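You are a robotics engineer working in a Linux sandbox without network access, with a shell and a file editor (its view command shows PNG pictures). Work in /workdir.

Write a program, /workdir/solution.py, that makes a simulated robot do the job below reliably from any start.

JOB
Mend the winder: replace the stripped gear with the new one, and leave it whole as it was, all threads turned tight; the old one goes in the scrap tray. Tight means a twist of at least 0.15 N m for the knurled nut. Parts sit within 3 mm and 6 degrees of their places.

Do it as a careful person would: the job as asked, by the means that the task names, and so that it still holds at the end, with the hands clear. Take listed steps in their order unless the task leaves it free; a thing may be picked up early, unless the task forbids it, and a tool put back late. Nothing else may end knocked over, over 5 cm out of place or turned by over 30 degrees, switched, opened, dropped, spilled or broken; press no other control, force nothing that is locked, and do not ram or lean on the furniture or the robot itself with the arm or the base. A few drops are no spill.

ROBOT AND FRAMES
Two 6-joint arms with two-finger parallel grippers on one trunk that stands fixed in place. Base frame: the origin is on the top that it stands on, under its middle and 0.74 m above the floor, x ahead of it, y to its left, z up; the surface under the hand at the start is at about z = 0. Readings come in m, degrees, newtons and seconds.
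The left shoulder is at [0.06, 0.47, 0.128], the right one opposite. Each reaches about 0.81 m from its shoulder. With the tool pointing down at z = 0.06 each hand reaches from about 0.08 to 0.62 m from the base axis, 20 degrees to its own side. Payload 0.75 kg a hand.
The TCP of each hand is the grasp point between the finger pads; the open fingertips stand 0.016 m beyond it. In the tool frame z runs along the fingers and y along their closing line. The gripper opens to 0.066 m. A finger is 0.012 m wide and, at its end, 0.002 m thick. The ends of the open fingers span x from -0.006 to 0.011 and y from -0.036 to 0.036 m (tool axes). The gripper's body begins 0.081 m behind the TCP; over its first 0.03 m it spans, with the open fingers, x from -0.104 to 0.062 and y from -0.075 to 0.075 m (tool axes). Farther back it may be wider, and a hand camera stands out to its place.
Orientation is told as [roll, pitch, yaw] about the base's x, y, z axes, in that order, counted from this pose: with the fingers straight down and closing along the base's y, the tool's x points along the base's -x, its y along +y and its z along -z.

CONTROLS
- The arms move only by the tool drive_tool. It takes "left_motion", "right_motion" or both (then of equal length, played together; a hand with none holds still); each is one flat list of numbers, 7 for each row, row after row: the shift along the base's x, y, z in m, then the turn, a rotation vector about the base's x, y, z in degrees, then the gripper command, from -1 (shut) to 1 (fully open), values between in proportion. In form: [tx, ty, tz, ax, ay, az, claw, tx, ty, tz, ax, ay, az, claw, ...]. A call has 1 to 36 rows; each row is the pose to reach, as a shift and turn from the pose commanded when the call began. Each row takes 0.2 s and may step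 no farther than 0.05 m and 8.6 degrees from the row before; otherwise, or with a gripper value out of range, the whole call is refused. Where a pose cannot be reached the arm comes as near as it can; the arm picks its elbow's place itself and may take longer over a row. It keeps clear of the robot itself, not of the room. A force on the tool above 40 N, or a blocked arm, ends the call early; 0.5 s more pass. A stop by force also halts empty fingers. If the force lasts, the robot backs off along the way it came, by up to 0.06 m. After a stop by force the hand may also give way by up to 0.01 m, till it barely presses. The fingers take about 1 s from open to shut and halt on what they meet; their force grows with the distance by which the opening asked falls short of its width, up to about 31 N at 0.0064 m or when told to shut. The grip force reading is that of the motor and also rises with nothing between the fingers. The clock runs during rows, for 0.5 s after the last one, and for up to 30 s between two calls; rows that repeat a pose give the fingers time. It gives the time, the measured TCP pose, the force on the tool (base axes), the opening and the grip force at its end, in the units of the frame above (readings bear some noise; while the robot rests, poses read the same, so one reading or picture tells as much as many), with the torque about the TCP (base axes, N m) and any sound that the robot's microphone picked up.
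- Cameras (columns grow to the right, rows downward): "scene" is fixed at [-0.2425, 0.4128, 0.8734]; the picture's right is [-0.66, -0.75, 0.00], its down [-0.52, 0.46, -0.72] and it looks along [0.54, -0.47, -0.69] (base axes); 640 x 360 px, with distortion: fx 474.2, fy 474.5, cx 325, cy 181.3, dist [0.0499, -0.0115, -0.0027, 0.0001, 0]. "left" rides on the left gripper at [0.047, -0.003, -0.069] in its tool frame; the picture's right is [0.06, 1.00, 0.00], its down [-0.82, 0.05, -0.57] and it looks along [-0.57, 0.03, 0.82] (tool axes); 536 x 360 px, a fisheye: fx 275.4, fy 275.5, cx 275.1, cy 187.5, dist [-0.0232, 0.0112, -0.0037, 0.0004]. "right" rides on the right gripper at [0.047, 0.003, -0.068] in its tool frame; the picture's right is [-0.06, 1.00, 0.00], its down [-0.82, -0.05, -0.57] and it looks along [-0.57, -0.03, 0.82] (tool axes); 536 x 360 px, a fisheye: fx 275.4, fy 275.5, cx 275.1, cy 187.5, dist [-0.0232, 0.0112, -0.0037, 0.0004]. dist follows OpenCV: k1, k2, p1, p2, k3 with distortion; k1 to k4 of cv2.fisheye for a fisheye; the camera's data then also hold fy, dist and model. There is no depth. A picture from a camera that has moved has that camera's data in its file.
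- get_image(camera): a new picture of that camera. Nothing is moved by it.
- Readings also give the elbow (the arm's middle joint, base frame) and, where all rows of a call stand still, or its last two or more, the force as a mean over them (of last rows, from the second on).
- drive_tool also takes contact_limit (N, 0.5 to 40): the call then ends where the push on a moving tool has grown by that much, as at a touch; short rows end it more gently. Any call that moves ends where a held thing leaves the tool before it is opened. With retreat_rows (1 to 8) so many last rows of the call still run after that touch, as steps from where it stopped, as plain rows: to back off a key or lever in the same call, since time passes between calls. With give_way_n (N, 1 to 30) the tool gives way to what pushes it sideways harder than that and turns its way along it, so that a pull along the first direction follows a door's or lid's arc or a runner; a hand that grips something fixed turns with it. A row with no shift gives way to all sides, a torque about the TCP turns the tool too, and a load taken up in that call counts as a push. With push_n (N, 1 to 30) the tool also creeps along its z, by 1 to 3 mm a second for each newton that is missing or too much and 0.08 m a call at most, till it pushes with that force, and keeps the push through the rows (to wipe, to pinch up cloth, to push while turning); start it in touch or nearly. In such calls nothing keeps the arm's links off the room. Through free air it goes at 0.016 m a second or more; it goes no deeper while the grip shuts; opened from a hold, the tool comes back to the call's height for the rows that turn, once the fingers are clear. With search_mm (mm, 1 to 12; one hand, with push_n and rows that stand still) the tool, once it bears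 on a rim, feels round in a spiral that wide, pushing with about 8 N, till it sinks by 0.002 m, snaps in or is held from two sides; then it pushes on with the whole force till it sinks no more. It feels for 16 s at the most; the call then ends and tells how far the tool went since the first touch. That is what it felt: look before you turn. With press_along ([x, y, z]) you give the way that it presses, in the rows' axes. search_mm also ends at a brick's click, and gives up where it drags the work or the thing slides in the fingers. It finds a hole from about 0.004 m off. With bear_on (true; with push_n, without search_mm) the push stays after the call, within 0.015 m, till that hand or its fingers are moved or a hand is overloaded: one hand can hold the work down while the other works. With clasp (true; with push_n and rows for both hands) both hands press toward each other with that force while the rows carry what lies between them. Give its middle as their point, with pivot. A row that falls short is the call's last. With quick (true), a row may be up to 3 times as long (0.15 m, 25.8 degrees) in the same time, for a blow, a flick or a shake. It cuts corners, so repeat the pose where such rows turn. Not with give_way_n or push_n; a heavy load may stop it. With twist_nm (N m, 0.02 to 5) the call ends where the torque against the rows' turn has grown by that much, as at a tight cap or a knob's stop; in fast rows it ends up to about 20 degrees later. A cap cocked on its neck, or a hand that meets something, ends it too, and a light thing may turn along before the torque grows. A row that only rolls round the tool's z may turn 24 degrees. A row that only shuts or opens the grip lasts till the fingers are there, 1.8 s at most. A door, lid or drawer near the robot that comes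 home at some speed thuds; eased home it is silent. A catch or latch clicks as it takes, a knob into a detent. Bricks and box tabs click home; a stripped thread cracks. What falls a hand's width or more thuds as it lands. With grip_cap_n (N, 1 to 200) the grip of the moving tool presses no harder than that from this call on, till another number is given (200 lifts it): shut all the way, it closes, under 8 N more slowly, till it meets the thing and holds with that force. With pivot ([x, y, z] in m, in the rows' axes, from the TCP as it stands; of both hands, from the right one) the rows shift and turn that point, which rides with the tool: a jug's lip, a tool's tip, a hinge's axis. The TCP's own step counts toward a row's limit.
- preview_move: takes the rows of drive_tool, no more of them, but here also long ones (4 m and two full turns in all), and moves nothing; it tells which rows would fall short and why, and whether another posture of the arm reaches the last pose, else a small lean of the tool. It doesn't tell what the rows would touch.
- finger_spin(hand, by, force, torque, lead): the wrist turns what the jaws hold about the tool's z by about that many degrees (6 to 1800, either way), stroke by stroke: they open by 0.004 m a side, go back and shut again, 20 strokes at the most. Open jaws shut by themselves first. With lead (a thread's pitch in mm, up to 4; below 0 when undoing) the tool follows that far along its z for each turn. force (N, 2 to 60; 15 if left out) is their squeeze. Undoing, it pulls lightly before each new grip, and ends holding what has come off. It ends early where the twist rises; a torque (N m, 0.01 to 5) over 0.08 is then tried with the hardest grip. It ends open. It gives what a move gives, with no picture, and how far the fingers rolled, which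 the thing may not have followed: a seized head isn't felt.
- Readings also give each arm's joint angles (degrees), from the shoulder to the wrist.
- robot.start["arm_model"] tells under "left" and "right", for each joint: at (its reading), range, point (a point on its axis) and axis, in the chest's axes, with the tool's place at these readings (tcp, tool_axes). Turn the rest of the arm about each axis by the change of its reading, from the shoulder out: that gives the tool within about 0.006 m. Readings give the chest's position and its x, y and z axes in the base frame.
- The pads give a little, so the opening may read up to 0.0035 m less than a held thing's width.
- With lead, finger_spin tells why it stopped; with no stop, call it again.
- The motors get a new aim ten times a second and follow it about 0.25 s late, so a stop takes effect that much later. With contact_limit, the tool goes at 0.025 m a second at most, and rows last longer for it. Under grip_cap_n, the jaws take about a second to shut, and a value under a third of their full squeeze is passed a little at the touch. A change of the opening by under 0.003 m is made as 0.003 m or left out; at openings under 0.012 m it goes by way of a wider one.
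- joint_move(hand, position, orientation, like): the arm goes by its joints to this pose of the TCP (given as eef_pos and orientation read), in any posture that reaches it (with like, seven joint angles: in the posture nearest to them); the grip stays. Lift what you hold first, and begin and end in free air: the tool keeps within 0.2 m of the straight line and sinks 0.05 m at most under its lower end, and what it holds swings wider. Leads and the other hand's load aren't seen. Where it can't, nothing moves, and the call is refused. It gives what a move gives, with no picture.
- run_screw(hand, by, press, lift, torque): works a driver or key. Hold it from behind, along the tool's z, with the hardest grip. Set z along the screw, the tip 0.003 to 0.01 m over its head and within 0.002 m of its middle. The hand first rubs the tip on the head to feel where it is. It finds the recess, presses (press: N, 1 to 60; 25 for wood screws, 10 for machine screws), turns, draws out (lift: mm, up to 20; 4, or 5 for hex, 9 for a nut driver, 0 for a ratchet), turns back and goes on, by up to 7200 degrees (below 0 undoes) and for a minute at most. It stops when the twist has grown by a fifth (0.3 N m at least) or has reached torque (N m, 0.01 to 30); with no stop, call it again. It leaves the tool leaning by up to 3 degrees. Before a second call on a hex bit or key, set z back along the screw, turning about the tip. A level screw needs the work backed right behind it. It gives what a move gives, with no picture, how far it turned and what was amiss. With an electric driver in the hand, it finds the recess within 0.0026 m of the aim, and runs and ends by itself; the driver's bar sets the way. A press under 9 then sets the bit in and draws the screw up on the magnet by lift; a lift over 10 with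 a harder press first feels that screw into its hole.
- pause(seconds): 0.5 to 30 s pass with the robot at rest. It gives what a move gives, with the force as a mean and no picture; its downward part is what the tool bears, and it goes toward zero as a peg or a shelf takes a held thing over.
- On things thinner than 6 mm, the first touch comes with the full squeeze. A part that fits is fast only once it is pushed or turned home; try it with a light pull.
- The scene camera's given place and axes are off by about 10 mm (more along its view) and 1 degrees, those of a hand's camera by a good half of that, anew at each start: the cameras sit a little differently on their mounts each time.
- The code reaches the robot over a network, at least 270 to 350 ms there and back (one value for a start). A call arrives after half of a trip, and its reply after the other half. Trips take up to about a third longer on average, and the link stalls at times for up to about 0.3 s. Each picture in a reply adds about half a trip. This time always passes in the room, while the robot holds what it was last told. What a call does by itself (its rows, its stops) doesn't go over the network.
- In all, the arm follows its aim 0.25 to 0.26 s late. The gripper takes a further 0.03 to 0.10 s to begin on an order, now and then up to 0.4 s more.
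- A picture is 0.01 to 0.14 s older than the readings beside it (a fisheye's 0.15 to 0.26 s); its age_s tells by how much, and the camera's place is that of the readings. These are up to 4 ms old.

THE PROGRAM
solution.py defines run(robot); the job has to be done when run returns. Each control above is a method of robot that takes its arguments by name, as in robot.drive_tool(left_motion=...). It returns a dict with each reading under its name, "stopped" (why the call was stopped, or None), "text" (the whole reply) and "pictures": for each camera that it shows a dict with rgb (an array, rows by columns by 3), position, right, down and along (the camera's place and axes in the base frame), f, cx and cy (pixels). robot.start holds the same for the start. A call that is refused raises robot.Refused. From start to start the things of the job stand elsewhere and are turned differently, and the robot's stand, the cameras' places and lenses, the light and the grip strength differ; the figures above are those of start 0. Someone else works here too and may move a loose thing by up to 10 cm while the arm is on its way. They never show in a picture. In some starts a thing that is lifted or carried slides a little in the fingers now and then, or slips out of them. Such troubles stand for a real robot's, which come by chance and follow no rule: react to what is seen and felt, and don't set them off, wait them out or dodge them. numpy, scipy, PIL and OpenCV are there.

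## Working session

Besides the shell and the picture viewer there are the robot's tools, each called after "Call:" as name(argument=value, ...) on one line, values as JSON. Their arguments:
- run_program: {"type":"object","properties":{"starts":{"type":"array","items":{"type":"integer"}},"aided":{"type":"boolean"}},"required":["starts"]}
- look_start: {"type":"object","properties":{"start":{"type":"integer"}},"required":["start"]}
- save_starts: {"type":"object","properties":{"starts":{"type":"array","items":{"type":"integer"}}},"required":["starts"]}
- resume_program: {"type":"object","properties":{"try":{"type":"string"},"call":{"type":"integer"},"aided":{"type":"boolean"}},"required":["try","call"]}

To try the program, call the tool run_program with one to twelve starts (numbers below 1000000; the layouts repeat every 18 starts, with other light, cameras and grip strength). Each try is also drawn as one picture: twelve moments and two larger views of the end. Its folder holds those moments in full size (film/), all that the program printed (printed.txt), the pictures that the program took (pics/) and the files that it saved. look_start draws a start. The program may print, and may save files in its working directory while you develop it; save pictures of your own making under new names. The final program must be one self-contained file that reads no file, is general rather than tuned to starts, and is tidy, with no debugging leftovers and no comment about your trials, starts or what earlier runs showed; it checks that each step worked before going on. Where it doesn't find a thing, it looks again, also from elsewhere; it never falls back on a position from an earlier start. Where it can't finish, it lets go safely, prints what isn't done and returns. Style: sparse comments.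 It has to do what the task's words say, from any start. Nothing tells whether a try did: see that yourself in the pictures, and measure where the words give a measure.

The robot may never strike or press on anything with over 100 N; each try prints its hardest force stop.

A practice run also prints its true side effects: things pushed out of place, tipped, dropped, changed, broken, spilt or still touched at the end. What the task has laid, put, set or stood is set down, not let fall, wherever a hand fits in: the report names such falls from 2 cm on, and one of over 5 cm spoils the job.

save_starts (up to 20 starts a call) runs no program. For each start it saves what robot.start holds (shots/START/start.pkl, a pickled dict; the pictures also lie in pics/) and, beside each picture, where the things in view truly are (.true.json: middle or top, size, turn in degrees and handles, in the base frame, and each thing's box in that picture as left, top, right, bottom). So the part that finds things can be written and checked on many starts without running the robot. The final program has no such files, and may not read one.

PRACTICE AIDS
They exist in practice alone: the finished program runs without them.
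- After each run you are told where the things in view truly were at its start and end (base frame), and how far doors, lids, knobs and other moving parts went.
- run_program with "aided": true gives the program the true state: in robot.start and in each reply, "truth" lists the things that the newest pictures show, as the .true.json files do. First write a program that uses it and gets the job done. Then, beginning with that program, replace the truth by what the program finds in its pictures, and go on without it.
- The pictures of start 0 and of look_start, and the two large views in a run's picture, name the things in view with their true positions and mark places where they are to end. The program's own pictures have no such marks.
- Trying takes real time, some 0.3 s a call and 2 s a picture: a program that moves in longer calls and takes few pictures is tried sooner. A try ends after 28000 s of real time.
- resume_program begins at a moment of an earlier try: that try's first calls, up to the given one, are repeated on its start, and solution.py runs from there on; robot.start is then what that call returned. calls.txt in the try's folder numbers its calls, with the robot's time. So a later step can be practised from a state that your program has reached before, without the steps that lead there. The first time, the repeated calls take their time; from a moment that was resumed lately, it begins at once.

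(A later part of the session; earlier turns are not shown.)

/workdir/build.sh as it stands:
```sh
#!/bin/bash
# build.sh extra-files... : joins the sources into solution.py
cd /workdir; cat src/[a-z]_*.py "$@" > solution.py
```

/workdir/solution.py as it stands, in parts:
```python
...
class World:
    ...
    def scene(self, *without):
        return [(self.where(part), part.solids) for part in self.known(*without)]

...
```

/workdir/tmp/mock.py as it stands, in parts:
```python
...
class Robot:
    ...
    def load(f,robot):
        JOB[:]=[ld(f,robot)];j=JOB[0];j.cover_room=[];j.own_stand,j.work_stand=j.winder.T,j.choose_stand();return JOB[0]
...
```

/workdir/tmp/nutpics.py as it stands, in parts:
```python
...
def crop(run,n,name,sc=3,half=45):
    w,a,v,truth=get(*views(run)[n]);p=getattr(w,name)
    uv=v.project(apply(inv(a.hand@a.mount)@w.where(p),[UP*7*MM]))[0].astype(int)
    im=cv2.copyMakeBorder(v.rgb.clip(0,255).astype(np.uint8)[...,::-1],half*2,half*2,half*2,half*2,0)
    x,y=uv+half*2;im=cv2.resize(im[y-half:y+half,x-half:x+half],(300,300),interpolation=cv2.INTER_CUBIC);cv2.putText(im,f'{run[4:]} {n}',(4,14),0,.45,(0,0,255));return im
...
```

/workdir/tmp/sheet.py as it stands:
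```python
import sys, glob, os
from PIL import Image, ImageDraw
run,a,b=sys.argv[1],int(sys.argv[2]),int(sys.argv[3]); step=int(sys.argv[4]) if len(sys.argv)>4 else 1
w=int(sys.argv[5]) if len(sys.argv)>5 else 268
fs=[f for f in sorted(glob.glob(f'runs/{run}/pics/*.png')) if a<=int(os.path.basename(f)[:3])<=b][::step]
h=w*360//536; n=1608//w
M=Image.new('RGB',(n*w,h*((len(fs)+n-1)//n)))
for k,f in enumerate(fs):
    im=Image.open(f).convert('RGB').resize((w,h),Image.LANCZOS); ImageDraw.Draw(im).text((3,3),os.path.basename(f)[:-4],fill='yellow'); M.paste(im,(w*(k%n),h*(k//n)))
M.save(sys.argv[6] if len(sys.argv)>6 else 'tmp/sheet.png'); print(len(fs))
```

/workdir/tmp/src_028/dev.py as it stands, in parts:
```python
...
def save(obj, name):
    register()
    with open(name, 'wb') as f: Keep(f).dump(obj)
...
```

Call:
run_program(starts=[1017], aided=true)

```text
start 1017: the program ran to its end; ended at 401 s after 192 calls; force stops 0; side effects: none; picture: runs/030_start1017/film.png
truly, at the start (base frame, m): yarn winder middle [0.166, 0.007, 0.058], turned -87.0 degrees; crank gear middle [0.163, 0.062, 0.048], turned -87.0 degrees; new gear middle [0.293, 0.239, 0.017], turned -102.0 degrees; gear cover middle [0.165, 0.022, 0.055], turned -87.0 degrees; knurled nut middle [0.193, 0.114, 0.056], turned -87.0 degrees; knurled nut middle [0.137, -0.072, 0.056], turned -87.0 degrees; winder crank middle [0.162, 0.084, 0.089], turned -87.0 degrees; winding cone middle [0.168, -0.034, 0.103], turned -87.0 degrees; scrap tray inside top [0.282, -0.25, 0.004], turned -112.0 degrees; scrap tray middle [0.282, -0.25, 0.018], turned -112.0 degrees; blue spares tray middle [0.293, 0.239, 0.007], turned -102.0 degrees; yellow plug middle [0.222,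 -0.453, 0.006], turned -130.0 degrees; yellow plug lead middle [0.354, -0.467, 0.002]; yellow plug middle [0.222, -0.481, 0.006], turned 109.0 degrees; teal t-shirt middle [0.619, -0.213, 0.03], its own corners (two of the hem, then the upper outer ends) [[0.627, -0.251, 0.004], [0.572, -0.238, 0.001], [0.615, -0.15, 0.001], [0.685, -0.275, 0.001]], the middle of its top edge [0.661, -0.215, 0.003], 20% lying open; white plug middle [0.222, -0.501, 0.006], turned 129.0 degrees
truly, at the end (base frame, m): yarn winder middle [0.165, 0.007, 0.058], turned -87.0 degrees; crank gear middle [0.162, 0.061, 0.048], turned -86.0 degrees; spindle gear middle [0.168, -0.034, 0.044], turned -87.0 degrees; new gear middle [0.293, 0.239, 0.017], turned -102.0 degrees; gear cover middle [0.364, 0.079, 0.011], turned 180.0 degrees; knurled nut middle [0.084, -0.269, 0.007], turned 164.0 degrees; winder crank middle [0.438, -0.186, 0.021], turned 150.0 degrees; winding cone middle [0.116, -0.179, 0.047], turned -89.0 degrees; stripped gear middle [0.281, -0.252, 0.017], turned -130.0 degrees; scrap tray inside top [0.282, -0.249, 0.004], turned -112.0 degrees; scrap tray middle [0.282, -0.249, 0.018], turned -112.0 degrees; yellow plug middle [0.222, -0.453, 0.006], turned -130.0 degrees; yellow plug lead middle [0.354, -0.467, 0.002]; yellow plug middle [0.222, -0.481, 0.006], turned 109.0 degrees; white plug middle [0.222, -0.501, 0.006], turned 129.0 degrees; white plug lead middle [0.354, -0.515, 0.002]
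300 left_ [0.1747, 0.1752, 0.0761] [0.3015, -0.4399, 0.2814] [None]
305 left_ [0.1674, 0.2152, 0.0352] [0.3015, -0.4398, 0.2814] [None]
308 left_ [0.1658, 0.213, 0.0208] [0.3015, -0.4398, 0.2814] [None]
310 left_ [0.1658, 0.2129, 0.0205] [0.3015, -0.4398, 0.2813] [None]
312 left_ [0.1662, 0.2131, 0.0206] [0.3015, -0.4398, 0.2813] [None]
313 left_ [0.1658, 0.2123, 0.0208] [0.3015, -0.4398, 0.2813] [None]
316 left_ [0.1643, 0.2112, 0.0503] [0.3015, -0.4398, 0.2813] [None]
323 left_ [0.1597, 0.0332, 0.1106] [0.3015, -0.4398, 0.2813] [None]
326 left_ [0.1595, 0.012, 0.1012] [0.3015, -0.4398, 0.2813] [None]
330 left_ [0.1629, 0.0114, 0.0691] [0.3015, -0.4398, 0.2813] [None]
332 left_ [0.162, 0.0112, 0.0694] [0.3015, -0.4398, 0.2813] [None]
336 left_ [0.1623, 0.0113, 0.1096] [0.3015, -0.4398, 0.2813] [None]
342 left_ [0.3528, 0.0814, 0.0385] [0.3015, -0.4398, 0.2813] [None]
345 left_ [0.3526, 0.0779, 0.0254] [0.3015, -0.4398, 0.2813] [None]
347 left_ [0.3526, 0.0779, 0.0253] [0.3015, -0.4398, 0.2813] [None]
349 left_ [0.3523, 0.0783, 0.0257] [0.3015, -0.4398, 0.2813] [None]
350 left_ [0.3528, 0.0777, 0.0259] [0.3015, -0.4398, 0.2813] [None]
353 left_ [0.352, 0.0783, 0.0567] [0.3015, -0.4398, 0.2813] [None]
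358 left_ [0.3002, 0.4392, 0.2823] [0.3015, -0.4398, 0.2813] [None]
364 right [0.3001, 0.4391, 0.2823] [0.1593, 0.0093, 0.0809] [None]
367 right [0.3001, 0.4391, 0.2823] [0.1599, 0.0095, 0.0446] [None]
370 right [0.3, 0.4391, 0.2823] [0.1605, 0.0095, 0.0444] [None]
374 right [0.3, 0.439, 0.2823] [0.1603, 0.0102, 0.1057] [None]
380 right [0.2999, 0.439, 0.2824] [0.2736, -0.2518, 0.0809] [None]
384 right [0.2999, 0.439, 0.2824] [0.2779, -0.2481, 0.0472] [None]
388 right [0.2999, 0.4389, 0.2824] [0.2779, -0.2481, 0.0308] [None]
390 right [0.2999, 0.4389, 0.2824] [0.2782, -0.2477, 0.0301] [None]
392 right [0.2998, 0.4389, 0.2825] [0.2787, -0.2472, 0.0299] [None]
393 right [0.2998, 0.4389, 0.2825] [0.2792, -0.2472, 0.03] [None]
395 right [0.2998, 0.4389, 0.2825] [0.2794, -0.2474, 0.03] [None]
398 right [0.2998, 0.4389, 0.2825] [0.2793, -0.2471, 0.0638] [None]
401 right [0.2998, 0.4389, 0.2825] [0.2792, -0.2473, 0.0728] [None]
```

```bash
cd /workdir && ./build.sh && md5sum solution.py && python - <<'E'
from PIL import Image, ImageDraw
import glob, json, os
fs=sorted(glob.glob('/workdir/runs/030_start1017/pics/*scene.png'))[1:]
fs=fs[12:28]
M=Image.new('RGB',(1600,600))
for k,f in enumerate(fs):
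    im=Image.open(f).convert('RGB').crop((300,90,460,330)).resize((200,300),Image.LANCZOS); ImageDraw.Draw(im).text((3,3),os.path.basename(f),fill='yellow'); M.paste(im,(200*(k%8),300*(k//8)))
M.save('/workdir/tmp/s2.png')
E
```

```text
f27177ec097d524c3ed7e61e2217056f  solution.py
```

View /workdir/tmp/s2.png

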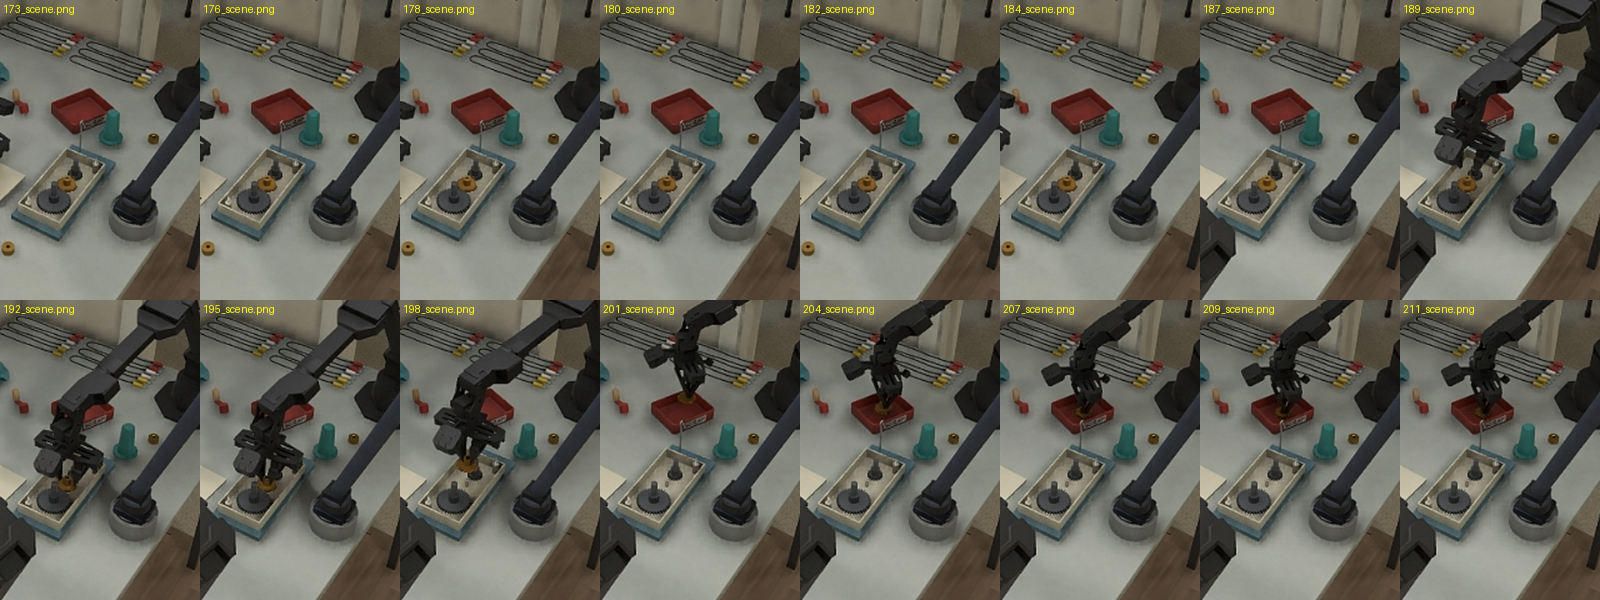

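Call:
run_program(starts=[1020,1021,1022,1023,1024,1025,2010,2011,2012,2013,2014,2015], aided=false)

```text
start 1020: the program ran to its end; ended at 862 s after 359 calls; force stops 0; side effects: none; picture: runs/031_start1020/film.png
truly, at the start (base frame, m): yarn winder middle [0.311, -0.085, 0.058], turned -148.0 degrees; crank gear middle [0.358, -0.056, 0.048], turned -148.0 degrees; new gear middle [0.271, 0.175, 0.017], turned -91.0 degrees; gear cover middle [0.324, -0.077, 0.055], turned -148.0 degrees; knurled nut middle [0.418, -0.057, 0.056], turned -148.0 degrees; knurled nut middle [0.229, -0.097, 0.056], turned -148.0 degrees; winder crank middle [0.377, -0.044, 0.089], turned -148.0 degrees; winding cone middle [0.277, -0.106, 0.103], turned -148.0 degrees; scrap tray inside top [0.268, -0.301, 0.004], turned -95.0 degrees; scrap tray middle [0.268, -0.301, 0.018], turned -95.0 degrees; teal t-shirt middle [0.619, -0.312, 0.03], its own corners (two of the hem, then the upper outer ends) [[0.627, -0.351, 0.004], [0.572, -0.338, 0.001], [0.615, -0.25, 0.001], [0.685, -0.375, 0.001]], the middle of its top edge [0.661, -0.315, 0.003], 20% lying open; yellow plug lead middle [0.354, -0.567, 0.002]; yellow plug middle [0.222, -0.553, 0.006], turned -130.0 degrees; yellow plug middle [0.494, -0.553, 0.006], turned -130.0 degrees; winder leaflet middle [0.585, 0.183, 0.133], turned -93.0 degrees; yellow plug middle [0.222, -0.581, 0.006], turned 109.0 degrees
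truly, at the end (base frame, m): yarn winder middle [0.312, -0.087, 0.058], turned -148.0 degrees; crank gear middle [0.358, -0.058, 0.048], turned -149.0 degrees; new gear middle [0.309, -0.089, 0.031], turned -115.0 degrees; gear cover middle [0.325, -0.078, 0.055], turned -148.0 degrees; knurled nut middle [0.418, -0.06, 0.056], turned -98.0 degrees; knurled nut middle [0.229, -0.099, 0.056], turned 164.0 degrees; winder crank middle [0.378, -0.046, 0.089], turned -148.0 degrees; winding cone middle [0.277, -0.108, 0.103], turned 136.0 degrees; stripped gear middle [0.268, -0.301, 0.017], turned -131.0 degrees; scrap tray inside top [0.268, -0.301, 0.004], turned -95.0 degrees; yellow plug middle [0.222, -0.553, 0.006], turned -130.0 degrees; scrap tray middle [0.268, -0.301, 0.018], turned -95.0 degrees; yellow plug lead middle [0.354, -0.567, 0.002]; yellow plug middle [0.222, -0.581, 0.006], turned 109.0 degrees; white plug middle [0.222, -0.601, 0.006], turned 129.0 degrees; white plug lead middle [0.354, -0.615, 0.002]
The winder is mended.

start 1021: the program ran to its end; ended at 792 s after 356 calls; force stops 0; side effects: none; picture: runs/031_start1021/film.png
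truly, at the start (base frame, m): yarn winder middle [0.141, -0.078, 0.058], turned -96.0 degrees; crank gear middle [0.147, -0.023, 0.048], turned -96.0 degrees; new gear middle [0.296, 0.159, 0.017], turned -68.0 degrees; gear cover middle [0.142, -0.063, 0.055], turned -96.0 degrees; knurled nut middle [0.184, 0.024, 0.056], turned -96.0 degrees; knurled nut middle [0.1, -0.151, 0.056], turned -96.0 degrees; winder crank middle [0.149, -0.001, 0.089], turned -96.0 degrees; winding cone middle [0.137, -0.118, 0.103], turned -96.0 degrees; scrap tray inside top [0.272, -0.341, 0.004], turned -91.0 degrees; scrap tray middle [0.272, -0.341, 0.018], turned -91.0 degrees; yellow plug middle [0.222, -0.553, 0.006], turned -130.0 degrees; yellow plug middle [0.222, -0.581, 0.006], turned 109.0 degrees; blue spares tray middle [0.296, 0.159, 0.007], turned -68.0 degrees; yellow plug lead middle [0.354, -0.567, 0.002]
truly, at the end (base frame, m): yarn winder middle [0.141, -0.081, 0.058], turned -96.0 degrees; new gear middle [0.141, -0.084, 0.031], turned -47.0 degrees; gear cover middle [0.142, -0.067, 0.055], turned -96.0 degrees; knurled nut middle [0.185, 0.02, 0.056], turned -32.0 degrees; knurled nut middle [0.1, -0.154, 0.056], turned -144.0 degrees; winder crank middle [0.149, -0.004, 0.089], turned -96.0 degrees; winding cone middle [0.137, -0.122, 0.103], turned -51.0 degrees; stripped gear middle [0.271, -0.341, 0.017], turned -149.0 degrees; scrap tray inside top [0.273, -0.341, 0.004], turned -90.0 degrees; scrap tray middle [0.273, -0.341, 0.018], turned -90.0 degrees; yellow plug middle [0.222, -0.553, 0.006], turned -130.0 degrees; yellow plug lead middle [0.354, -0.567, 0.002]; yellow plug middle [0.222, -0.581, 0.006], turned 109.0 degrees; white plug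 middle [0.222, -0.601, 0.006], turned 129.0 degrees; white plug lead middle [0.354, -0.615, 0.002]; white plug middle [0.222, -0.629, 0.006], turned 104.0 degrees
The winder is mended.

start 1022: the program ran to its end; ended at 808 s after 362 calls; force stops 0; side effects: none; picture: runs/031_start1022/film.png
truly, at the start (base frame, m): yarn winder middle [0.314, -0.094, 0.058], turned -99.0 degrees; crank gear middle [0.322, -0.039, 0.048], turned -99.0 degrees; new gear middle [0.308, 0.147, 0.017], turned -101.0 degrees; gear cover middle [0.316, -0.079, 0.055], turned -99.0 degrees; knurled nut middle [0.363, 0.005, 0.056], turned -99.0 degrees; knurled nut middle [0.269, -0.164, 0.056], turned -99.0 degrees; winder crank middle [0.326, -0.017, 0.089], turned -99.0 degrees; winding cone middle [0.307, -0.134, 0.103], turned -99.0 degrees; scrap tray inside top [0.257, -0.342, 0.004], turned -80.0 degrees; scrap tray middle [0.257, -0.342, 0.018], turned -80.0 degrees; yellow plug middle [0.222, -0.553, 0.006], turned -130.0 degrees; yellow plug lead middle [0.354, -0.567, 0.002]; yellow plug middle [0.222, -0.581, 0.006], turned 109.0 degrees; teal t-shirt middle [0.619, -0.313, 0.03], its own corners (two of the hem, then the upper outer ends) [[0.627, -0.351, 0.004], [0.572, -0.338, 0.001], [0.615, -0.25, 0.001], [0.685, -0.375, 0.001]], the middle of its top edge [0.661, -0.315, 0.003], 20% lying open; white plug middle [0.222, -0.601, 0.006], turned 129.0 degrees
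truly, at the end (base frame, m): yarn winder middle [0.308, -0.09, 0.058], turned -96.0 degrees; crank gear middle [0.315, -0.035, 0.048], turned -96.0 degrees; gear cover middle [0.31, -0.074, 0.055], turned -96.0 degrees; knurled nut middle [0.353, 0.011, 0.056], turned 125.0 degrees; knurled nut middle [0.267, -0.162, 0.056], turned 152.0 degrees; winder crank middle [0.317, -0.012, 0.089], turned -97.0 degrees; winding cone middle [0.304, -0.13, 0.103], turned -80.0 degrees; stripped gear middle [0.256, -0.343, 0.017], turned -147.0 degrees; scrap tray inside top [0.257, -0.342, 0.004], turned -80.0 degrees; scrap tray middle [0.257, -0.342, 0.018], turned -80.0 degrees; yellow plug middle [0.222, -0.553, 0.006], turned -130.0 degrees; yellow plug lead middle [0.354, -0.567, 0.002]; yellow plug middle [0.222, -0.581, 0.006], turned 109.0 degrees; white plug middle [0.222, -0.601, 0.006], turned 129.0 degrees; white plug lead middle [0.354, -0.615, 0.002]; white plug middle [0.222, -0.629, 0.006], turned 104.0 degrees
The winder is mended.

start 1023: the program ran to its end; ended at 843 s after 366 calls; force stops 0; side effects: none; picture: runs/031_start1023/film.png
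truly, at the start (base frame, m): yarn winder middle [0.261, -0.077, 0.058], turned -138.0 degrees; crank gear middle [0.302, -0.04, 0.048], turned -138.0 degrees; new gear middle [0.305, 0.186, 0.017], turned -67.0 degrees; gear cover middle [0.272, -0.067, 0.055], turned -138.0 degrees; knurled nut middle [0.361, -0.031, 0.056], turned -138.0 degrees; knurled nut middle [0.182, -0.104, 0.056], turned -138.0 degrees; winder crank middle [0.319, -0.025, 0.089], turned -138.0 degrees; winding cone middle [0.231, -0.104, 0.103], turned -138.0 degrees; scrap tray inside top [0.273, -0.34, 0.004], turned -94.0 degrees; scrap tray middle [0.273, -0.34, 0.018], turned -94.0 degrees; yellow plug middle [0.222, -0.553, 0.006], turned -130.0 degrees; yellow plug lead middle [0.354, -0.567, 0.002]; yellow plug middle [0.222, -0.581, 0.006], turned 109.0 degrees; winder leaflet middle [0.561, 0.268, 0.133], turned -101.0 degrees; white plug middle [0.222, -0.601, 0.006], turned 129.0 degrees; white plug lead middle [0.354, -0.615, 0.002]
truly, at the end (base frame, m): yarn winder middle [0.264, -0.075, 0.058], turned -137.0 degrees; crank gear middle [0.304, -0.038, 0.048], turned -137.0 degrees; spindle gear middle [0.234, -0.103, 0.044], turned -136.0 degrees; new gear middle [0.262, -0.077, 0.031], turned -121.0 degrees; gear cover middle [0.276, -0.065, 0.055], turned -137.0 degrees; knurled nut middle [0.363, -0.028, 0.056], turned 76.0 degrees; knurled nut middle [0.185, -0.103, 0.056], turned -127.0 degrees; winder crank middle [0.321, -0.022, 0.089], turned -137.0 degrees; winding cone middle [0.234, -0.103, 0.103], turned -166.0 degrees; stripped gear middle [0.272, -0.34, 0.017], turned -148.0 degrees; scrap tray inside top [0.273, -0.34, 0.004], turned -94.0 degrees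; scrap tray middle [0.273, -0.34, 0.018], turned -94.0 degrees; yellow plug middle [0.222, -0.553, 0.006], turned -130.0 degrees; yellow plug lead middle [0.354, -0.567, 0.002]; yellow plug middle [0.222, -0.581, 0.006], turned 109.0 degrees; white plug middle [0.222, -0.601, 0.006], turned 129.0 degrees
The winder is mended.

start 1024: the program ran to its end; ended at 841 s after 366 calls; force stops 0; side effects: none; picture: runs/031_start1024/film.png
truly, at the start (base frame, m): yarn winder middle [0.198, -0.039, 0.058], turned -119.0 degrees; crank gear middle [0.225, 0.01, 0.048], turned -119.0 degrees; new gear middle [0.314, 0.205, 0.017], turned -92.0 degrees; gear cover middle [0.205, -0.026, 0.055], turned -119.0 degrees; knurled nut middle [0.278, 0.037, 0.056], turned -119.0 degrees; knurled nut middle [0.132, -0.09, 0.056], turned -119.0 degrees; winder crank middle [0.235, 0.029, 0.089], turned -119.0 degrees; winding cone middle [0.178, -0.075, 0.103], turned -119.0 degrees; scrap tray inside top [0.261, -0.333, 0.004], turned -93.0 degrees; scrap tray middle [0.261, -0.333, 0.018], turned -93.0 degrees; yellow plug middle [0.222, -0.503, 0.006], turned -130.0 degrees; yellow plug lead middle [0.354, -0.517, 0.002]; yellow plug middle [0.222, -0.531, 0.006], turned 109.0 degrees; white plug middle [0.222, -0.551, 0.006], turned 129.0 degrees; white plug lead middle [0.354, -0.565, 0.002]; blue spares tray middle [0.314, 0.205, 0.007], turned -92.0 degrees
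truly, at the end (base frame, m): yarn winder middle [0.184, -0.043, 0.058], turned -120.0 degrees; crank gear middle [0.212, 0.005, 0.048], turned -120.0 degrees; spindle gear middle [0.164, -0.078, 0.044], turned -122.0 degrees; new gear middle [0.183, -0.045, 0.031], turned -4.0 degrees; gear cover middle [0.191, -0.03, 0.055], turned -120.0 degrees; knurled nut middle [0.265, 0.032, 0.056], turned -28.0 degrees; knurled nut middle [0.117, -0.093, 0.056], turned 113.0 degrees; winder crank middle [0.223, 0.024, 0.089], turned -120.0 degrees; winding cone middle [0.164, -0.078, 0.103], turned -77.0 degrees; stripped gear middle [0.262, -0.334, 0.017], turned -147.0 degrees; scrap tray inside top [0.261, -0.333, 0.004], turned -93.0 degrees; yellow plug middle [0.222, -0.503, 0.006], turned -130.0 degrees; yellow plug lead middle [0.354, -0.517, 0.002]; scrap tray middle [0.261, -0.333, 0.018], turned -93.0 degrees; yellow plug middle [0.222, -0.531, 0.006], turned 109.0 degrees; white plug middle [0.222, -0.551, 0.006], turned 129.0 degrees
The winder is mended.

start 1025: the program ran to its end; ended at 849 s after 359 calls; force stops 0; side effects: none; picture: runs/031_start1025/film.png
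truly, at the start (base frame, m): yarn winder middle [0.327, -0.026, 0.058], turned -32.0 degrees; crank gear middle [0.28, 0.003, 0.048], turned -32.0 degrees; new gear middle [0.26, 0.25, 0.017], turned -88.0 degrees; gear cover middle [0.314, -0.018, 0.055], turned -32.0 degrees; knurled nut middle [0.255, 0.058, 0.056], turned -32.0 degrees; knurled nut middle [0.375, -0.094, 0.056], turned -32.0 degrees; winder crank middle [0.261, 0.015, 0.089], turned -32.0 degrees; winding cone middle [0.362, -0.047, 0.103], turned -32.0 degrees; scrap tray inside top [0.286, -0.246, 0.004], turned -100.0 degrees; scrap tray middle [0.286, -0.246, 0.018], turned -100.0 degrees; blue spares tray middle [0.26, 0.25, 0.007], turned -88.0 degrees; winder leaflet middle [0.606, 0.221, 0.133], turned -86.0 degrees; yellow plug middle [0.222, -0.453, 0.006], turned -130.0 degrees; teal t-shirt middle [0.619, -0.213, 0.03], its own corners (two of the hem, then the upper outer ends) [[0.627, -0.251, 0.004], [0.572, -0.238, 0.001], [0.615, -0.15, 0.001], [0.685, -0.275, 0.001]], the middle of its top edge [0.661, -0.215, 0.003], 20% lying open; yellow plug lead middle [0.354, -0.467, 0.002]; yellow plug middle [0.222, -0.481, 0.006], turned 109.0 degrees
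truly, at the end (base frame, m): yarn winder middle [0.326, -0.025, 0.058], turned -33.0 degrees; crank gear middle [0.28, 0.005, 0.048], turned -33.0 degrees; spindle gear middle [0.36, -0.047, 0.044], turned -33.0 degrees; gear cover middle [0.313, -0.017, 0.055], turned -33.0 degrees; knurled nut middle [0.256, 0.06, 0.056], turned -71.0 degrees; knurled nut middle [0.372, -0.094, 0.056], turned 95.0 degrees; winder crank middle [0.261, 0.017, 0.089], turned -33.0 degrees; winding cone middle [0.36, -0.047, 0.103], turned -48.0 degrees; stripped gear middle [0.286, -0.25, 0.017], turned -132.0 degrees; scrap tray inside top [0.286, -0.246, 0.004], turned -100.0 degrees; yellow plug middle [0.222, -0.453, 0.006], turned -130.0 degrees; yellow plug middle [0.222, -0.481, 0.006], turned 109.0 degrees; yellow plug lead middle [0.354, -0.467, 0.002]; white plug middle [0.222, -0.501, 0.006], turned 129.0 degrees; white plug lead middle [0.354, -0.515, 0.002]; white plug middle [0.222, -0.529, 0.006], turned 104.0 degrees
Setback: stopped in row 8 (right hand): the held thing left the tool; the commanded pose is now the measured one.
The winder is mended.

start 2010: the program ran to its end; ended at 810 s after 364 calls; force stops 0; side effects: none; picture: runs/031_start2010/film.png
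truly, at the start (base frame, m): yarn winder middle [0.311, -0.085, 0.058], turned -148.0 degrees; crank gear middle [0.358, -0.056, 0.048], turned -148.0 degrees; new gear middle [0.271, 0.175, 0.017], turned -91.0 degrees; gear cover middle [0.324, -0.077, 0.055], turned -148.0 degrees; knurled nut middle [0.418, -0.057, 0.056], turned -148.0 degrees; knurled nut middle [0.229, -0.097, 0.056], turned -148.0 degrees; winder crank middle [0.377, -0.044, 0.089], turned -148.0 degrees; winding cone middle [0.277, -0.106, 0.103], turned -148.0 degrees; scrap tray inside top [0.268, -0.301, 0.004], turned -95.0 degrees; scrap tray middle [0.268, -0.301, 0.018], turned -95.0 degrees; yellow plug middle [0.222, -0.553, 0.006], turned -130.0 degrees; yellow plug lead middle [0.354, -0.567, 0.002]; teal t-shirt middle [0.619, -0.313, 0.03], its own corners (two of the hem, then the upper outer ends) [[0.627, -0.351, 0.004], [0.572, -0.338, 0.001], [0.615, -0.25, 0.001], [0.685, -0.375, 0.001]], the middle of its top edge [0.661, -0.315, 0.003], 20% lying open; blue spares tray middle [0.271, 0.175, 0.007], turned -91.0 degrees; yellow plug middle [0.222, -0.581, 0.006], turned 109.0 degrees
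truly, at the end (base frame, m): yarn winder middle [0.313, -0.093, 0.058], turned -146.0 degrees; crank gear middle [0.359, -0.062, 0.048], turned -146.0 degrees; new gear middle [0.31, -0.094, 0.031], turned -130.0 degrees; gear cover middle [0.326, -0.084, 0.055], turned -146.0 degrees; knurled nut middle [0.419, -0.062, 0.056], turned 32.0 degrees; knurled nut middle [0.231, -0.108, 0.056], turned 144.0 degrees; winder crank middle [0.377, -0.049, 0.089], turned -146.0 degrees; winding cone middle [0.279, -0.115, 0.103], turned -131.0 degrees; stripped gear middle [0.268, -0.301, 0.017], turned -147.0 degrees; scrap tray inside top [0.268, -0.301, 0.004], turned -95.0 degrees; yellow plug middle [0.222, -0.553, 0.006], turned -130.0 degrees; yellow plug lead middle [0.354, -0.567, 0.002]; scrap tray middle [0.268, -0.301, 0.018], turned -95.0 degrees; yellow plug middle [0.222, -0.581, 0.006], turned 109.0 degrees; white plug middle [0.222, -0.601, 0.006], turned 129.0 degrees; white plug lead middle [0.354, -0.615, 0.002]
The winder is mended.

start 2011: the program ran to its end; ended at 827 s after 361 calls; force stops 0; side effects: none; picture: runs/031_start2011/film.png
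truly, at the start (base frame, m): yarn winder middle [0.141, -0.078, 0.058], turned -96.0 degrees; crank gear middle [0.147, -0.023, 0.048], turned -96.0 degrees; new gear middle [0.296, 0.159, 0.017], turned -68.0 degrees; gear cover middle [0.142, -0.063, 0.055], turned -96.0 degrees; knurled nut middle [0.184, 0.024, 0.056], turned -96.0 degrees; knurled nut middle [0.1, -0.151, 0.056], turned -96.0 degrees; winder crank middle [0.149, -0.001, 0.089], turned -96.0 degrees; winding cone middle [0.137, -0.118, 0.103], turned -96.0 degrees; scrap tray inside top [0.272, -0.341, 0.004], turned -91.0 degrees; scrap tray middle [0.272, -0.341, 0.018], turned -91.0 degrees; yellow plug middle [0.222, -0.553, 0.006], turned -130.0 degrees; yellow plug middle [0.222, -0.581, 0.006], turned 109.0 degrees; yellow plug lead middle [0.354, -0.567, 0.002]; white plug middle [0.222, -0.601, 0.006], turned 129.0 degrees; winder leaflet middle [0.554, 0.156, 0.133], turned -80.0 degrees; white plug lead middle [0.354, -0.615, 0.002]
truly, at the end (base frame, m): yarn winder middle [0.141, -0.081, 0.058], turned -96.0 degrees; crank gear middle [0.147, -0.026, 0.048], turned -97.0 degrees; spindle gear middle [0.137, -0.122, 0.044], turned -96.0 degrees; new gear middle [0.141, -0.084, 0.031], turned -30.0 degrees; gear cover middle [0.143, -0.066, 0.055], turned -96.0 degrees; knurled nut middle [0.185, 0.02, 0.056], turned 100.0 degrees; knurled nut middle [0.1, -0.154, 0.056], turned -147.0 degrees; winder crank middle [0.15, -0.004, 0.089], turned -96.0 degrees; winding cone middle [0.357, -0.164, 0.024], turned -72.0 degrees; stripped gear middle [0.272, -0.339, 0.017], turned -149.0 degrees; scrap tray inside top [0.273, -0.341, 0.004], turned -90.0 degrees; scrap tray middle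 [0.273, -0.341, 0.018], turned -90.0 degrees; yellow plug middle [0.222, -0.553, 0.006], turned -130.0 degrees; yellow plug lead middle [0.354, -0.567, 0.002]; yellow plug middle [0.222, -0.581, 0.006], turned 109.0 degrees; white plug middle [0.222, -0.601, 0.006], turned 129.0 degrees
Setback: stopped in row 12 (right hand): the held thing left the tool; the commanded pose is now the measured one.
Setback: the right hand fell short.
Setback: the right hand fell short.
Setback: the right hand fell short.
Setback: the right hand fell short.
Setback: the right hand fell short.
Setback: the right hand fell short.
Setback: the right hand fell short.
Setback: the right hand fell short.
Setback: the right hand fell short.
Setback: the right hand fell short.
Setback: the right hand fell short.
Setback: the right hand fell short.
Stopped: the step kept going wrong. Not done: fit the cone; clear the hands.

start 2012: the program ran to its end; ended at 848 s after 369 calls; force stops 0; side effects: none; picture: runs/031_start2012/film.png
truly, at the start (base frame, m): yarn winder middle [0.314, -0.093, 0.058], turned -99.0 degrees; crank gear middle [0.322, -0.039, 0.048], turned -99.0 degrees; new gear middle [0.308, 0.147, 0.017], turned -101.0 degrees; gear cover middle [0.316, -0.079, 0.055], turned -99.0 degrees; knurled nut middle [0.363, 0.005, 0.056], turned -99.0 degrees; knurled nut middle [0.269, -0.164, 0.056], turned -99.0 degrees; winder crank middle [0.326, -0.017, 0.089], turned -99.0 degrees; winding cone middle [0.307, -0.134, 0.103], turned -99.0 degrees; scrap tray inside top [0.257, -0.342, 0.004], turned -80.0 degrees; scrap tray middle [0.257, -0.342, 0.018], turned -80.0 degrees; yellow plug middle [0.222, -0.553, 0.006], turned -130.0 degrees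; yellow plug lead middle [0.354, -0.567, 0.002]; yellow plug middle [0.222, -0.581, 0.006], turned 109.0 degrees; white plug middle [0.222, -0.601, 0.006], turned 129.0 degrees; white plug lead middle [0.354, -0.615, 0.002]; white plug middle [0.222, -0.629, 0.006], turned 104.0 degrees
truly, at the end (base frame, m): yarn winder middle [0.308, -0.092, 0.058], turned -96.0 degrees; crank gear middle [0.315, -0.037, 0.048], turned -96.0 degrees; gear cover middle [0.31, -0.077, 0.055], turned -96.0 degrees; knurled nut middle [0.353, 0.009, 0.056], turned 122.0 degrees; knurled nut middle [0.267, -0.165, 0.056], turned 7.0 degrees; winder crank middle [0.317, -0.015, 0.089], turned -97.0 degrees; winding cone middle [0.304, -0.133, 0.103], turned -82.0 degrees; stripped gear middle [0.256, -0.342, 0.017], turned -147.0 degrees; scrap tray inside top [0.257, -0.342, 0.004], turned -80.0 degrees; scrap tray middle [0.257, -0.342, 0.018], turned -80.0 degrees; yellow plug middle [0.222, -0.553, 0.006], turned -130.0 degrees; yellow plug lead middle [0.354, -0.567, 0.002]; yellow plug middle [0.222, -0.581, 0.006], turned 109.0 degrees; white plug middle [0.222, -0.601, 0.006], turned 129.0 degrees; white plug lead middle [0.354, -0.615, 0.002]; white plug middle [0.222, -0.629, 0.006], turned 104.0 degrees
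The winder is mended.

start 2013: the program ran to its end; ended at 844 s after 378 calls; force stops 0; side effects: none; picture: runs/031_start2013/film.png
truly, at the start (base frame, m): yarn winder middle [0.261, -0.077, 0.058], turned -138.0 degrees; crank gear middle [0.302, -0.04, 0.048], turned -138.0 degrees; new gear middle [0.305, 0.186, 0.017], turned -67.0 degrees; gear cover middle [0.272, -0.067, 0.055], turned -138.0 degrees; knurled nut middle [0.361, -0.031, 0.056], turned -138.0 degrees; knurled nut middle [0.182, -0.104, 0.056], turned -138.0 degrees; winder crank middle [0.319, -0.025, 0.089], turned -138.0 degrees; winding cone middle [0.231, -0.104, 0.103], turned -138.0 degrees; scrap tray inside top [0.273, -0.34, 0.004], turned -94.0 degrees; scrap tray middle [0.273, -0.34, 0.018], turned -94.0 degrees; winder leaflet middle [0.561, 0.268, 0.133], turned -101.0 degrees; yellow plug middle [0.222, -0.553, 0.006], turned -130.0 degrees; blue spares tray middle [0.305, 0.186, 0.007], turned -67.0 degrees; yellow plug lead middle [0.354, -0.567, 0.002]; yellow plug middle [0.222, -0.581, 0.006], turned 109.0 degrees; white plug middle [0.222, -0.601, 0.006], turned 129.0 degrees
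truly, at the end (base frame, m): yarn winder middle [0.227, -0.08, 0.058], turned -137.0 degrees; crank gear middle [0.267, -0.042, 0.048], turned -137.0 degrees; spindle gear middle [0.197, -0.108, 0.044], turned -137.0 degrees; new gear middle [0.225, -0.082, 0.031], turned -121.0 degrees; gear cover middle [0.238, -0.069, 0.055], turned -137.0 degrees; knurled nut middle [0.326, -0.032, 0.056], turned 141.0 degrees; knurled nut middle [0.148, -0.109, 0.056], turned -99.0 degrees; winder crank middle [0.283, -0.027, 0.089], turned -137.0 degrees; winding cone middle [0.197, -0.108, 0.103], turned -153.0 degrees; stripped gear middle [0.273, -0.341, 0.017], turned -147.0 degrees; scrap tray inside top [0.274, -0.34, 0.004], turned -94.0 degrees; scrap tray middle [0.274, -0.34, 0.018], turned -94.0 degrees; yellow plug middle [0.222, -0.553, 0.006], turned -130.0 degrees; yellow plug lead middle [0.354, -0.567, 0.002]; yellow plug middle [0.222, -0.581, 0.006], turned 109.0 degrees; white plug middle [0.222, -0.601, 0.006], turned 129.0 degrees
Setback: the right hand fell short.
Setback: the right hand fell short.
Setback: the right hand fell short.
The winder is mended.

start 2014: the program ran to its end; ended at 933 s after 393 calls; force stops 0; side effects: none; picture: runs/031_start2014/film.png
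truly, at the start (base frame, m): yarn winder middle [0.198, -0.039, 0.058], turned -119.0 degrees; crank gear middle [0.225, 0.01, 0.048], turned -119.0 degrees; new gear middle [0.314, 0.205, 0.017], turned -92.0 degrees; gear cover middle [0.205, -0.026, 0.055], turned -119.0 degrees; knurled nut middle [0.278, 0.037, 0.056], turned -119.0 degrees; knurled nut middle [0.132, -0.09, 0.056], turned -119.0 degrees; winder crank middle [0.235, 0.029, 0.089], turned -119.0 degrees; winding cone middle [0.178, -0.075, 0.103], turned -119.0 degrees; scrap tray inside top [0.261, -0.333, 0.004], turned -93.0 degrees; scrap tray middle [0.261, -0.333, 0.018], turned -93.0 degrees; yellow plug middle [0.222, -0.503, 0.006], turned -130.0 degrees; yellow plug middle [0.222, -0.531, 0.006], turned 109.0 degrees; blue spares tray middle [0.314, 0.205, 0.007], turned -92.0 degrees; yellow plug lead middle [0.354, -0.517, 0.002]; white plug middle [0.222, -0.551, 0.006], turned 129.0 degrees; winder leaflet middle [0.61, 0.293, 0.133], turned -87.0 degrees
truly, at the end (base frame, m): yarn winder middle [0.171, -0.054, 0.058], turned -122.0 degrees; crank gear middle [0.2, -0.007, 0.048], turned -123.0 degrees; spindle gear middle [0.149, -0.089, 0.044], turned -122.0 degrees; new gear middle [0.169, -0.056, 0.031], turned -138.0 degrees; gear cover middle [0.179, -0.042, 0.055], turned -123.0 degrees; knurled nut middle [0.255, 0.017, 0.056], turned -72.0 degrees; knurled nut middle [0.102, -0.101, 0.056], turned 160.0 degrees; winder crank middle [0.212, 0.012, 0.089], turned -122.0 degrees; winding cone middle [0.149, -0.089, 0.103], turned -61.0 degrees; stripped gear middle [0.262, -0.335, 0.017], turned -130.0 degrees; scrap tray inside top [0.261, -0.333, 0.004], turned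 -93.0 degrees; yellow plug middle [0.222, -0.503, 0.006], turned -130.0 degrees; yellow plug lead middle [0.354, -0.517, 0.002]; scrap tray middle [0.261, -0.333, 0.018], turned -93.0 degrees; yellow plug middle [0.222, -0.531, 0.006], turned 109.0 degrees; white plug middle [0.222, -0.551, 0.006], turned 129.0 degrees
Setback: the cone nut is not where it should be.
The winder is mended.

start 2015: the program ran to its end; ended at 898 s after 368 calls; force stops 0; side effects: none; picture: runs/031_start2015/film.png
truly, at the start (base frame, m): yarn winder middle [0.327, -0.026, 0.058], turned -32.0 degrees; crank gear middle [0.28, 0.003, 0.048], turned -32.0 degrees; new gear middle [0.26, 0.25, 0.017], turned -88.0 degrees; gear cover middle [0.314, -0.018, 0.055], turned -32.0 degrees; knurled nut middle [0.255, 0.058, 0.056], turned -32.0 degrees; knurled nut middle [0.375, -0.094, 0.056], turned -32.0 degrees; winder crank middle [0.261, 0.015, 0.089], turned -32.0 degrees; winding cone middle [0.362, -0.047, 0.103], turned -32.0 degrees; scrap tray inside top [0.286, -0.246, 0.004], turned -100.0 degrees; scrap tray middle [0.286, -0.246, 0.018], turned -100.0 degrees; blue spares tray middle [0.26, 0.25, 0.007], turned -88.0 degrees; teal t-shirt middle [0.619, -0.213, 0.03], its own corners (two of the hem, then the upper outer ends) [[0.627, -0.251, 0.004], [0.572, -0.238, 0.001], [0.615, -0.15, 0.001], [0.685, -0.275, 0.001]], the middle of its top edge [0.661, -0.215, 0.003], 20% lying open; winder leaflet middle [0.606, 0.221, 0.133], turned -86.0 degrees; yellow plug middle [0.222, -0.453, 0.006], turned -130.0 degrees; yellow plug lead middle [0.354, -0.467, 0.002]; yellow plug middle [0.222, -0.481, 0.006], turned 109.0 degrees
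truly, at the end (base frame, m): yarn winder middle [0.325, -0.025, 0.058], turned -33.0 degrees; crank gear middle [0.279, 0.005, 0.048], turned -35.0 degrees; spindle gear middle [0.359, -0.048, 0.044], turned -34.0 degrees; gear cover middle [0.312, -0.016, 0.055], turned -33.0 degrees; knurled nut middle [0.256, 0.061, 0.056], turned -98.0 degrees; knurled nut middle [0.371, -0.095, 0.056], turned 153.0 degrees; winder crank middle [0.26, 0.018, 0.089], turned -33.0 degrees; winding cone middle [0.359, -0.048, 0.103], turned -47.0 degrees; stripped gear middle [0.293, -0.258, 0.017], turned -132.0 degrees; scrap tray inside top [0.286, -0.246, 0.004], turned -100.0 degrees; yellow plug middle [0.222, -0.453, 0.006], turned -130.0 degrees; yellow plug middle [0.222, -0.481, 0.006], turned 109.0 degrees; yellow plug lead middle [0.354, -0.467, 0.002]; white plug middle [0.222, -0.501, 0.006], turned 129.0 degrees; white plug lead middle [0.354, -0.515, 0.002]; white plug middle [0.222, -0.529, 0.006], turned 104.0 degrees
The winder is mended.
```

```bash
cd /workdir && tail -62 runs/031_start2011/calls.txt | tr '\n' ';' | sed 's/ s drive_tool/d/g; s/ s get_image/I/g'; echo; python - <<'E'
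import glob,os,json,numpy as np
calls=[l.split() for l in open('/workdir/runs/031_start2011/calls.txt')]
pics=sorted(f for f in glob.glob('/workdir/runs/031_start2011/pics/*.json') if not os.path.basename(f).startswith('000'))
g=[c for c in calls if c[-1]=='get_image']
for c,p in list(zip(g,pics))[-16:]:
    j=json.load(open(p)); print(c[:2],os.path.basename(p),np.round(j['position'],3),np.round(j['along'],2),np.round(j['right'],2))
E
python tmp/sheet.py 031_start2011 350 450 1 268 tmp/s1.png
```

```text
300 738.9d;301 739.2I;302 743.8d;303 744.1I;304 747.6d;305 747.9I;306 749.9d;307 751.3d;308 751.6I;309 753.5d;310 753.9I;311 759.4d;312 759.7I;313 762.0d;314 762.3I;315 764.3d;316 766.0d;317 767.6d;318 769.6d;319 771.5d;320 772.8d;321 774.1d;322 776.3d;323 776.7I;324 781.3d;325 782.5d;326 783.7d;327 785.0d;328 786.2d;329 787.4d;330 788.5d;331 789.7d;332 790.8d;333 791.8d;334 793.0d;335 794.1d;336 795.2d;337 796.5d;338 797.5d;339 798.6d;340 799.8d;341 800.9d;342 802.2d;343 803.4d;344 804.6d;345 805.9d;346 807.2d;347 808.3d;348 809.3d;349 810.6d;350 811.6d;351 812.7d;352 813.9d;353 815.0d;354 816.2d;355 817.5d;356 818.5d;357 819.5d;358 820.8d;359 822.0d;360 823.0d;361 826.5d;
['276', '631.2'] 318_right.json [ 0.109 -0.203  0.142] [-0.03  0.55 -0.83] [-1.   -0.08 -0.02]
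['278', '634.8'] 320_right.json [ 0.13  -0.116  0.14 ] [-0.28 -0.52 -0.81] [ 0.86 -0.52  0.03]
['281', '644.5'] 323_right.json [ 0.129 -0.117  0.139] [-0.28 -0.52 -0.81] [ 0.86 -0.52  0.04]
['284', '654.3'] 326_right.json [ 0.129 -0.116  0.139] [-0.27 -0.52 -0.81] [ 0.86 -0.51  0.04]
['287', '663.8'] 329_right.json [ 0.129 -0.116  0.139] [-0.28 -0.52 -0.81] [ 0.86 -0.51  0.03]
['290', '673.3'] 333_right.json [ 0.129 -0.117  0.139] [-0.28 -0.52 -0.81] [ 0.86 -0.51  0.03]
['293', '682.8'] 336_right.json [ 0.129 -0.116  0.139] [-0.28 -0.52 -0.81] [ 0.86 -0.51  0.03]
['297', '694.1'] 340_right.json [ 0.13  -0.116  0.136] [-0.28 -0.52 -0.8 ] [ 0.86 -0.51  0.04]
['301', '739.2'] 345_right.json [ 0.076 -0.189  0.163] [ 0.43  0.37 -0.83] [-0.73  0.68 -0.07]
['303', '744.1'] 347_right.json [ 0.225 -0.207  0.15 ] [ 0.27 -0.12 -0.96] [ 0.25  0.97 -0.05]
['305', '747.9'] 349_right.json [ 0.219 -0.209  0.097] [ 0.26 -0.12 -0.96] [ 0.25  0.97 -0.05]
['308', '751.6'] 352_right.json [ 0.22  -0.209  0.1  ] [ 0.26 -0.12 -0.96] [ 0.25  0.97 -0.05]
['310', '753.9'] 354_right.json [ 0.22  -0.21   0.114] [ 0.27 -0.12 -0.96] [ 0.26  0.97 -0.05]
['312', '759.7'] 356_right.json [ 0.148 -0.075  0.181] [ 0.08  0.52 -0.85] [-0.99  0.1  -0.04]
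['314', '762.3'] 358_right.json [ 0.146 -0.074  0.167] [ 0.09  0.52 -0.85] [-0.99  0.12 -0.03]
['323', '776.7'] 368_right.json [ 0.146 -0.076  0.214] [ 0.08  0.55 -0.83] [-0.99  0.12 -0.02]
5
```

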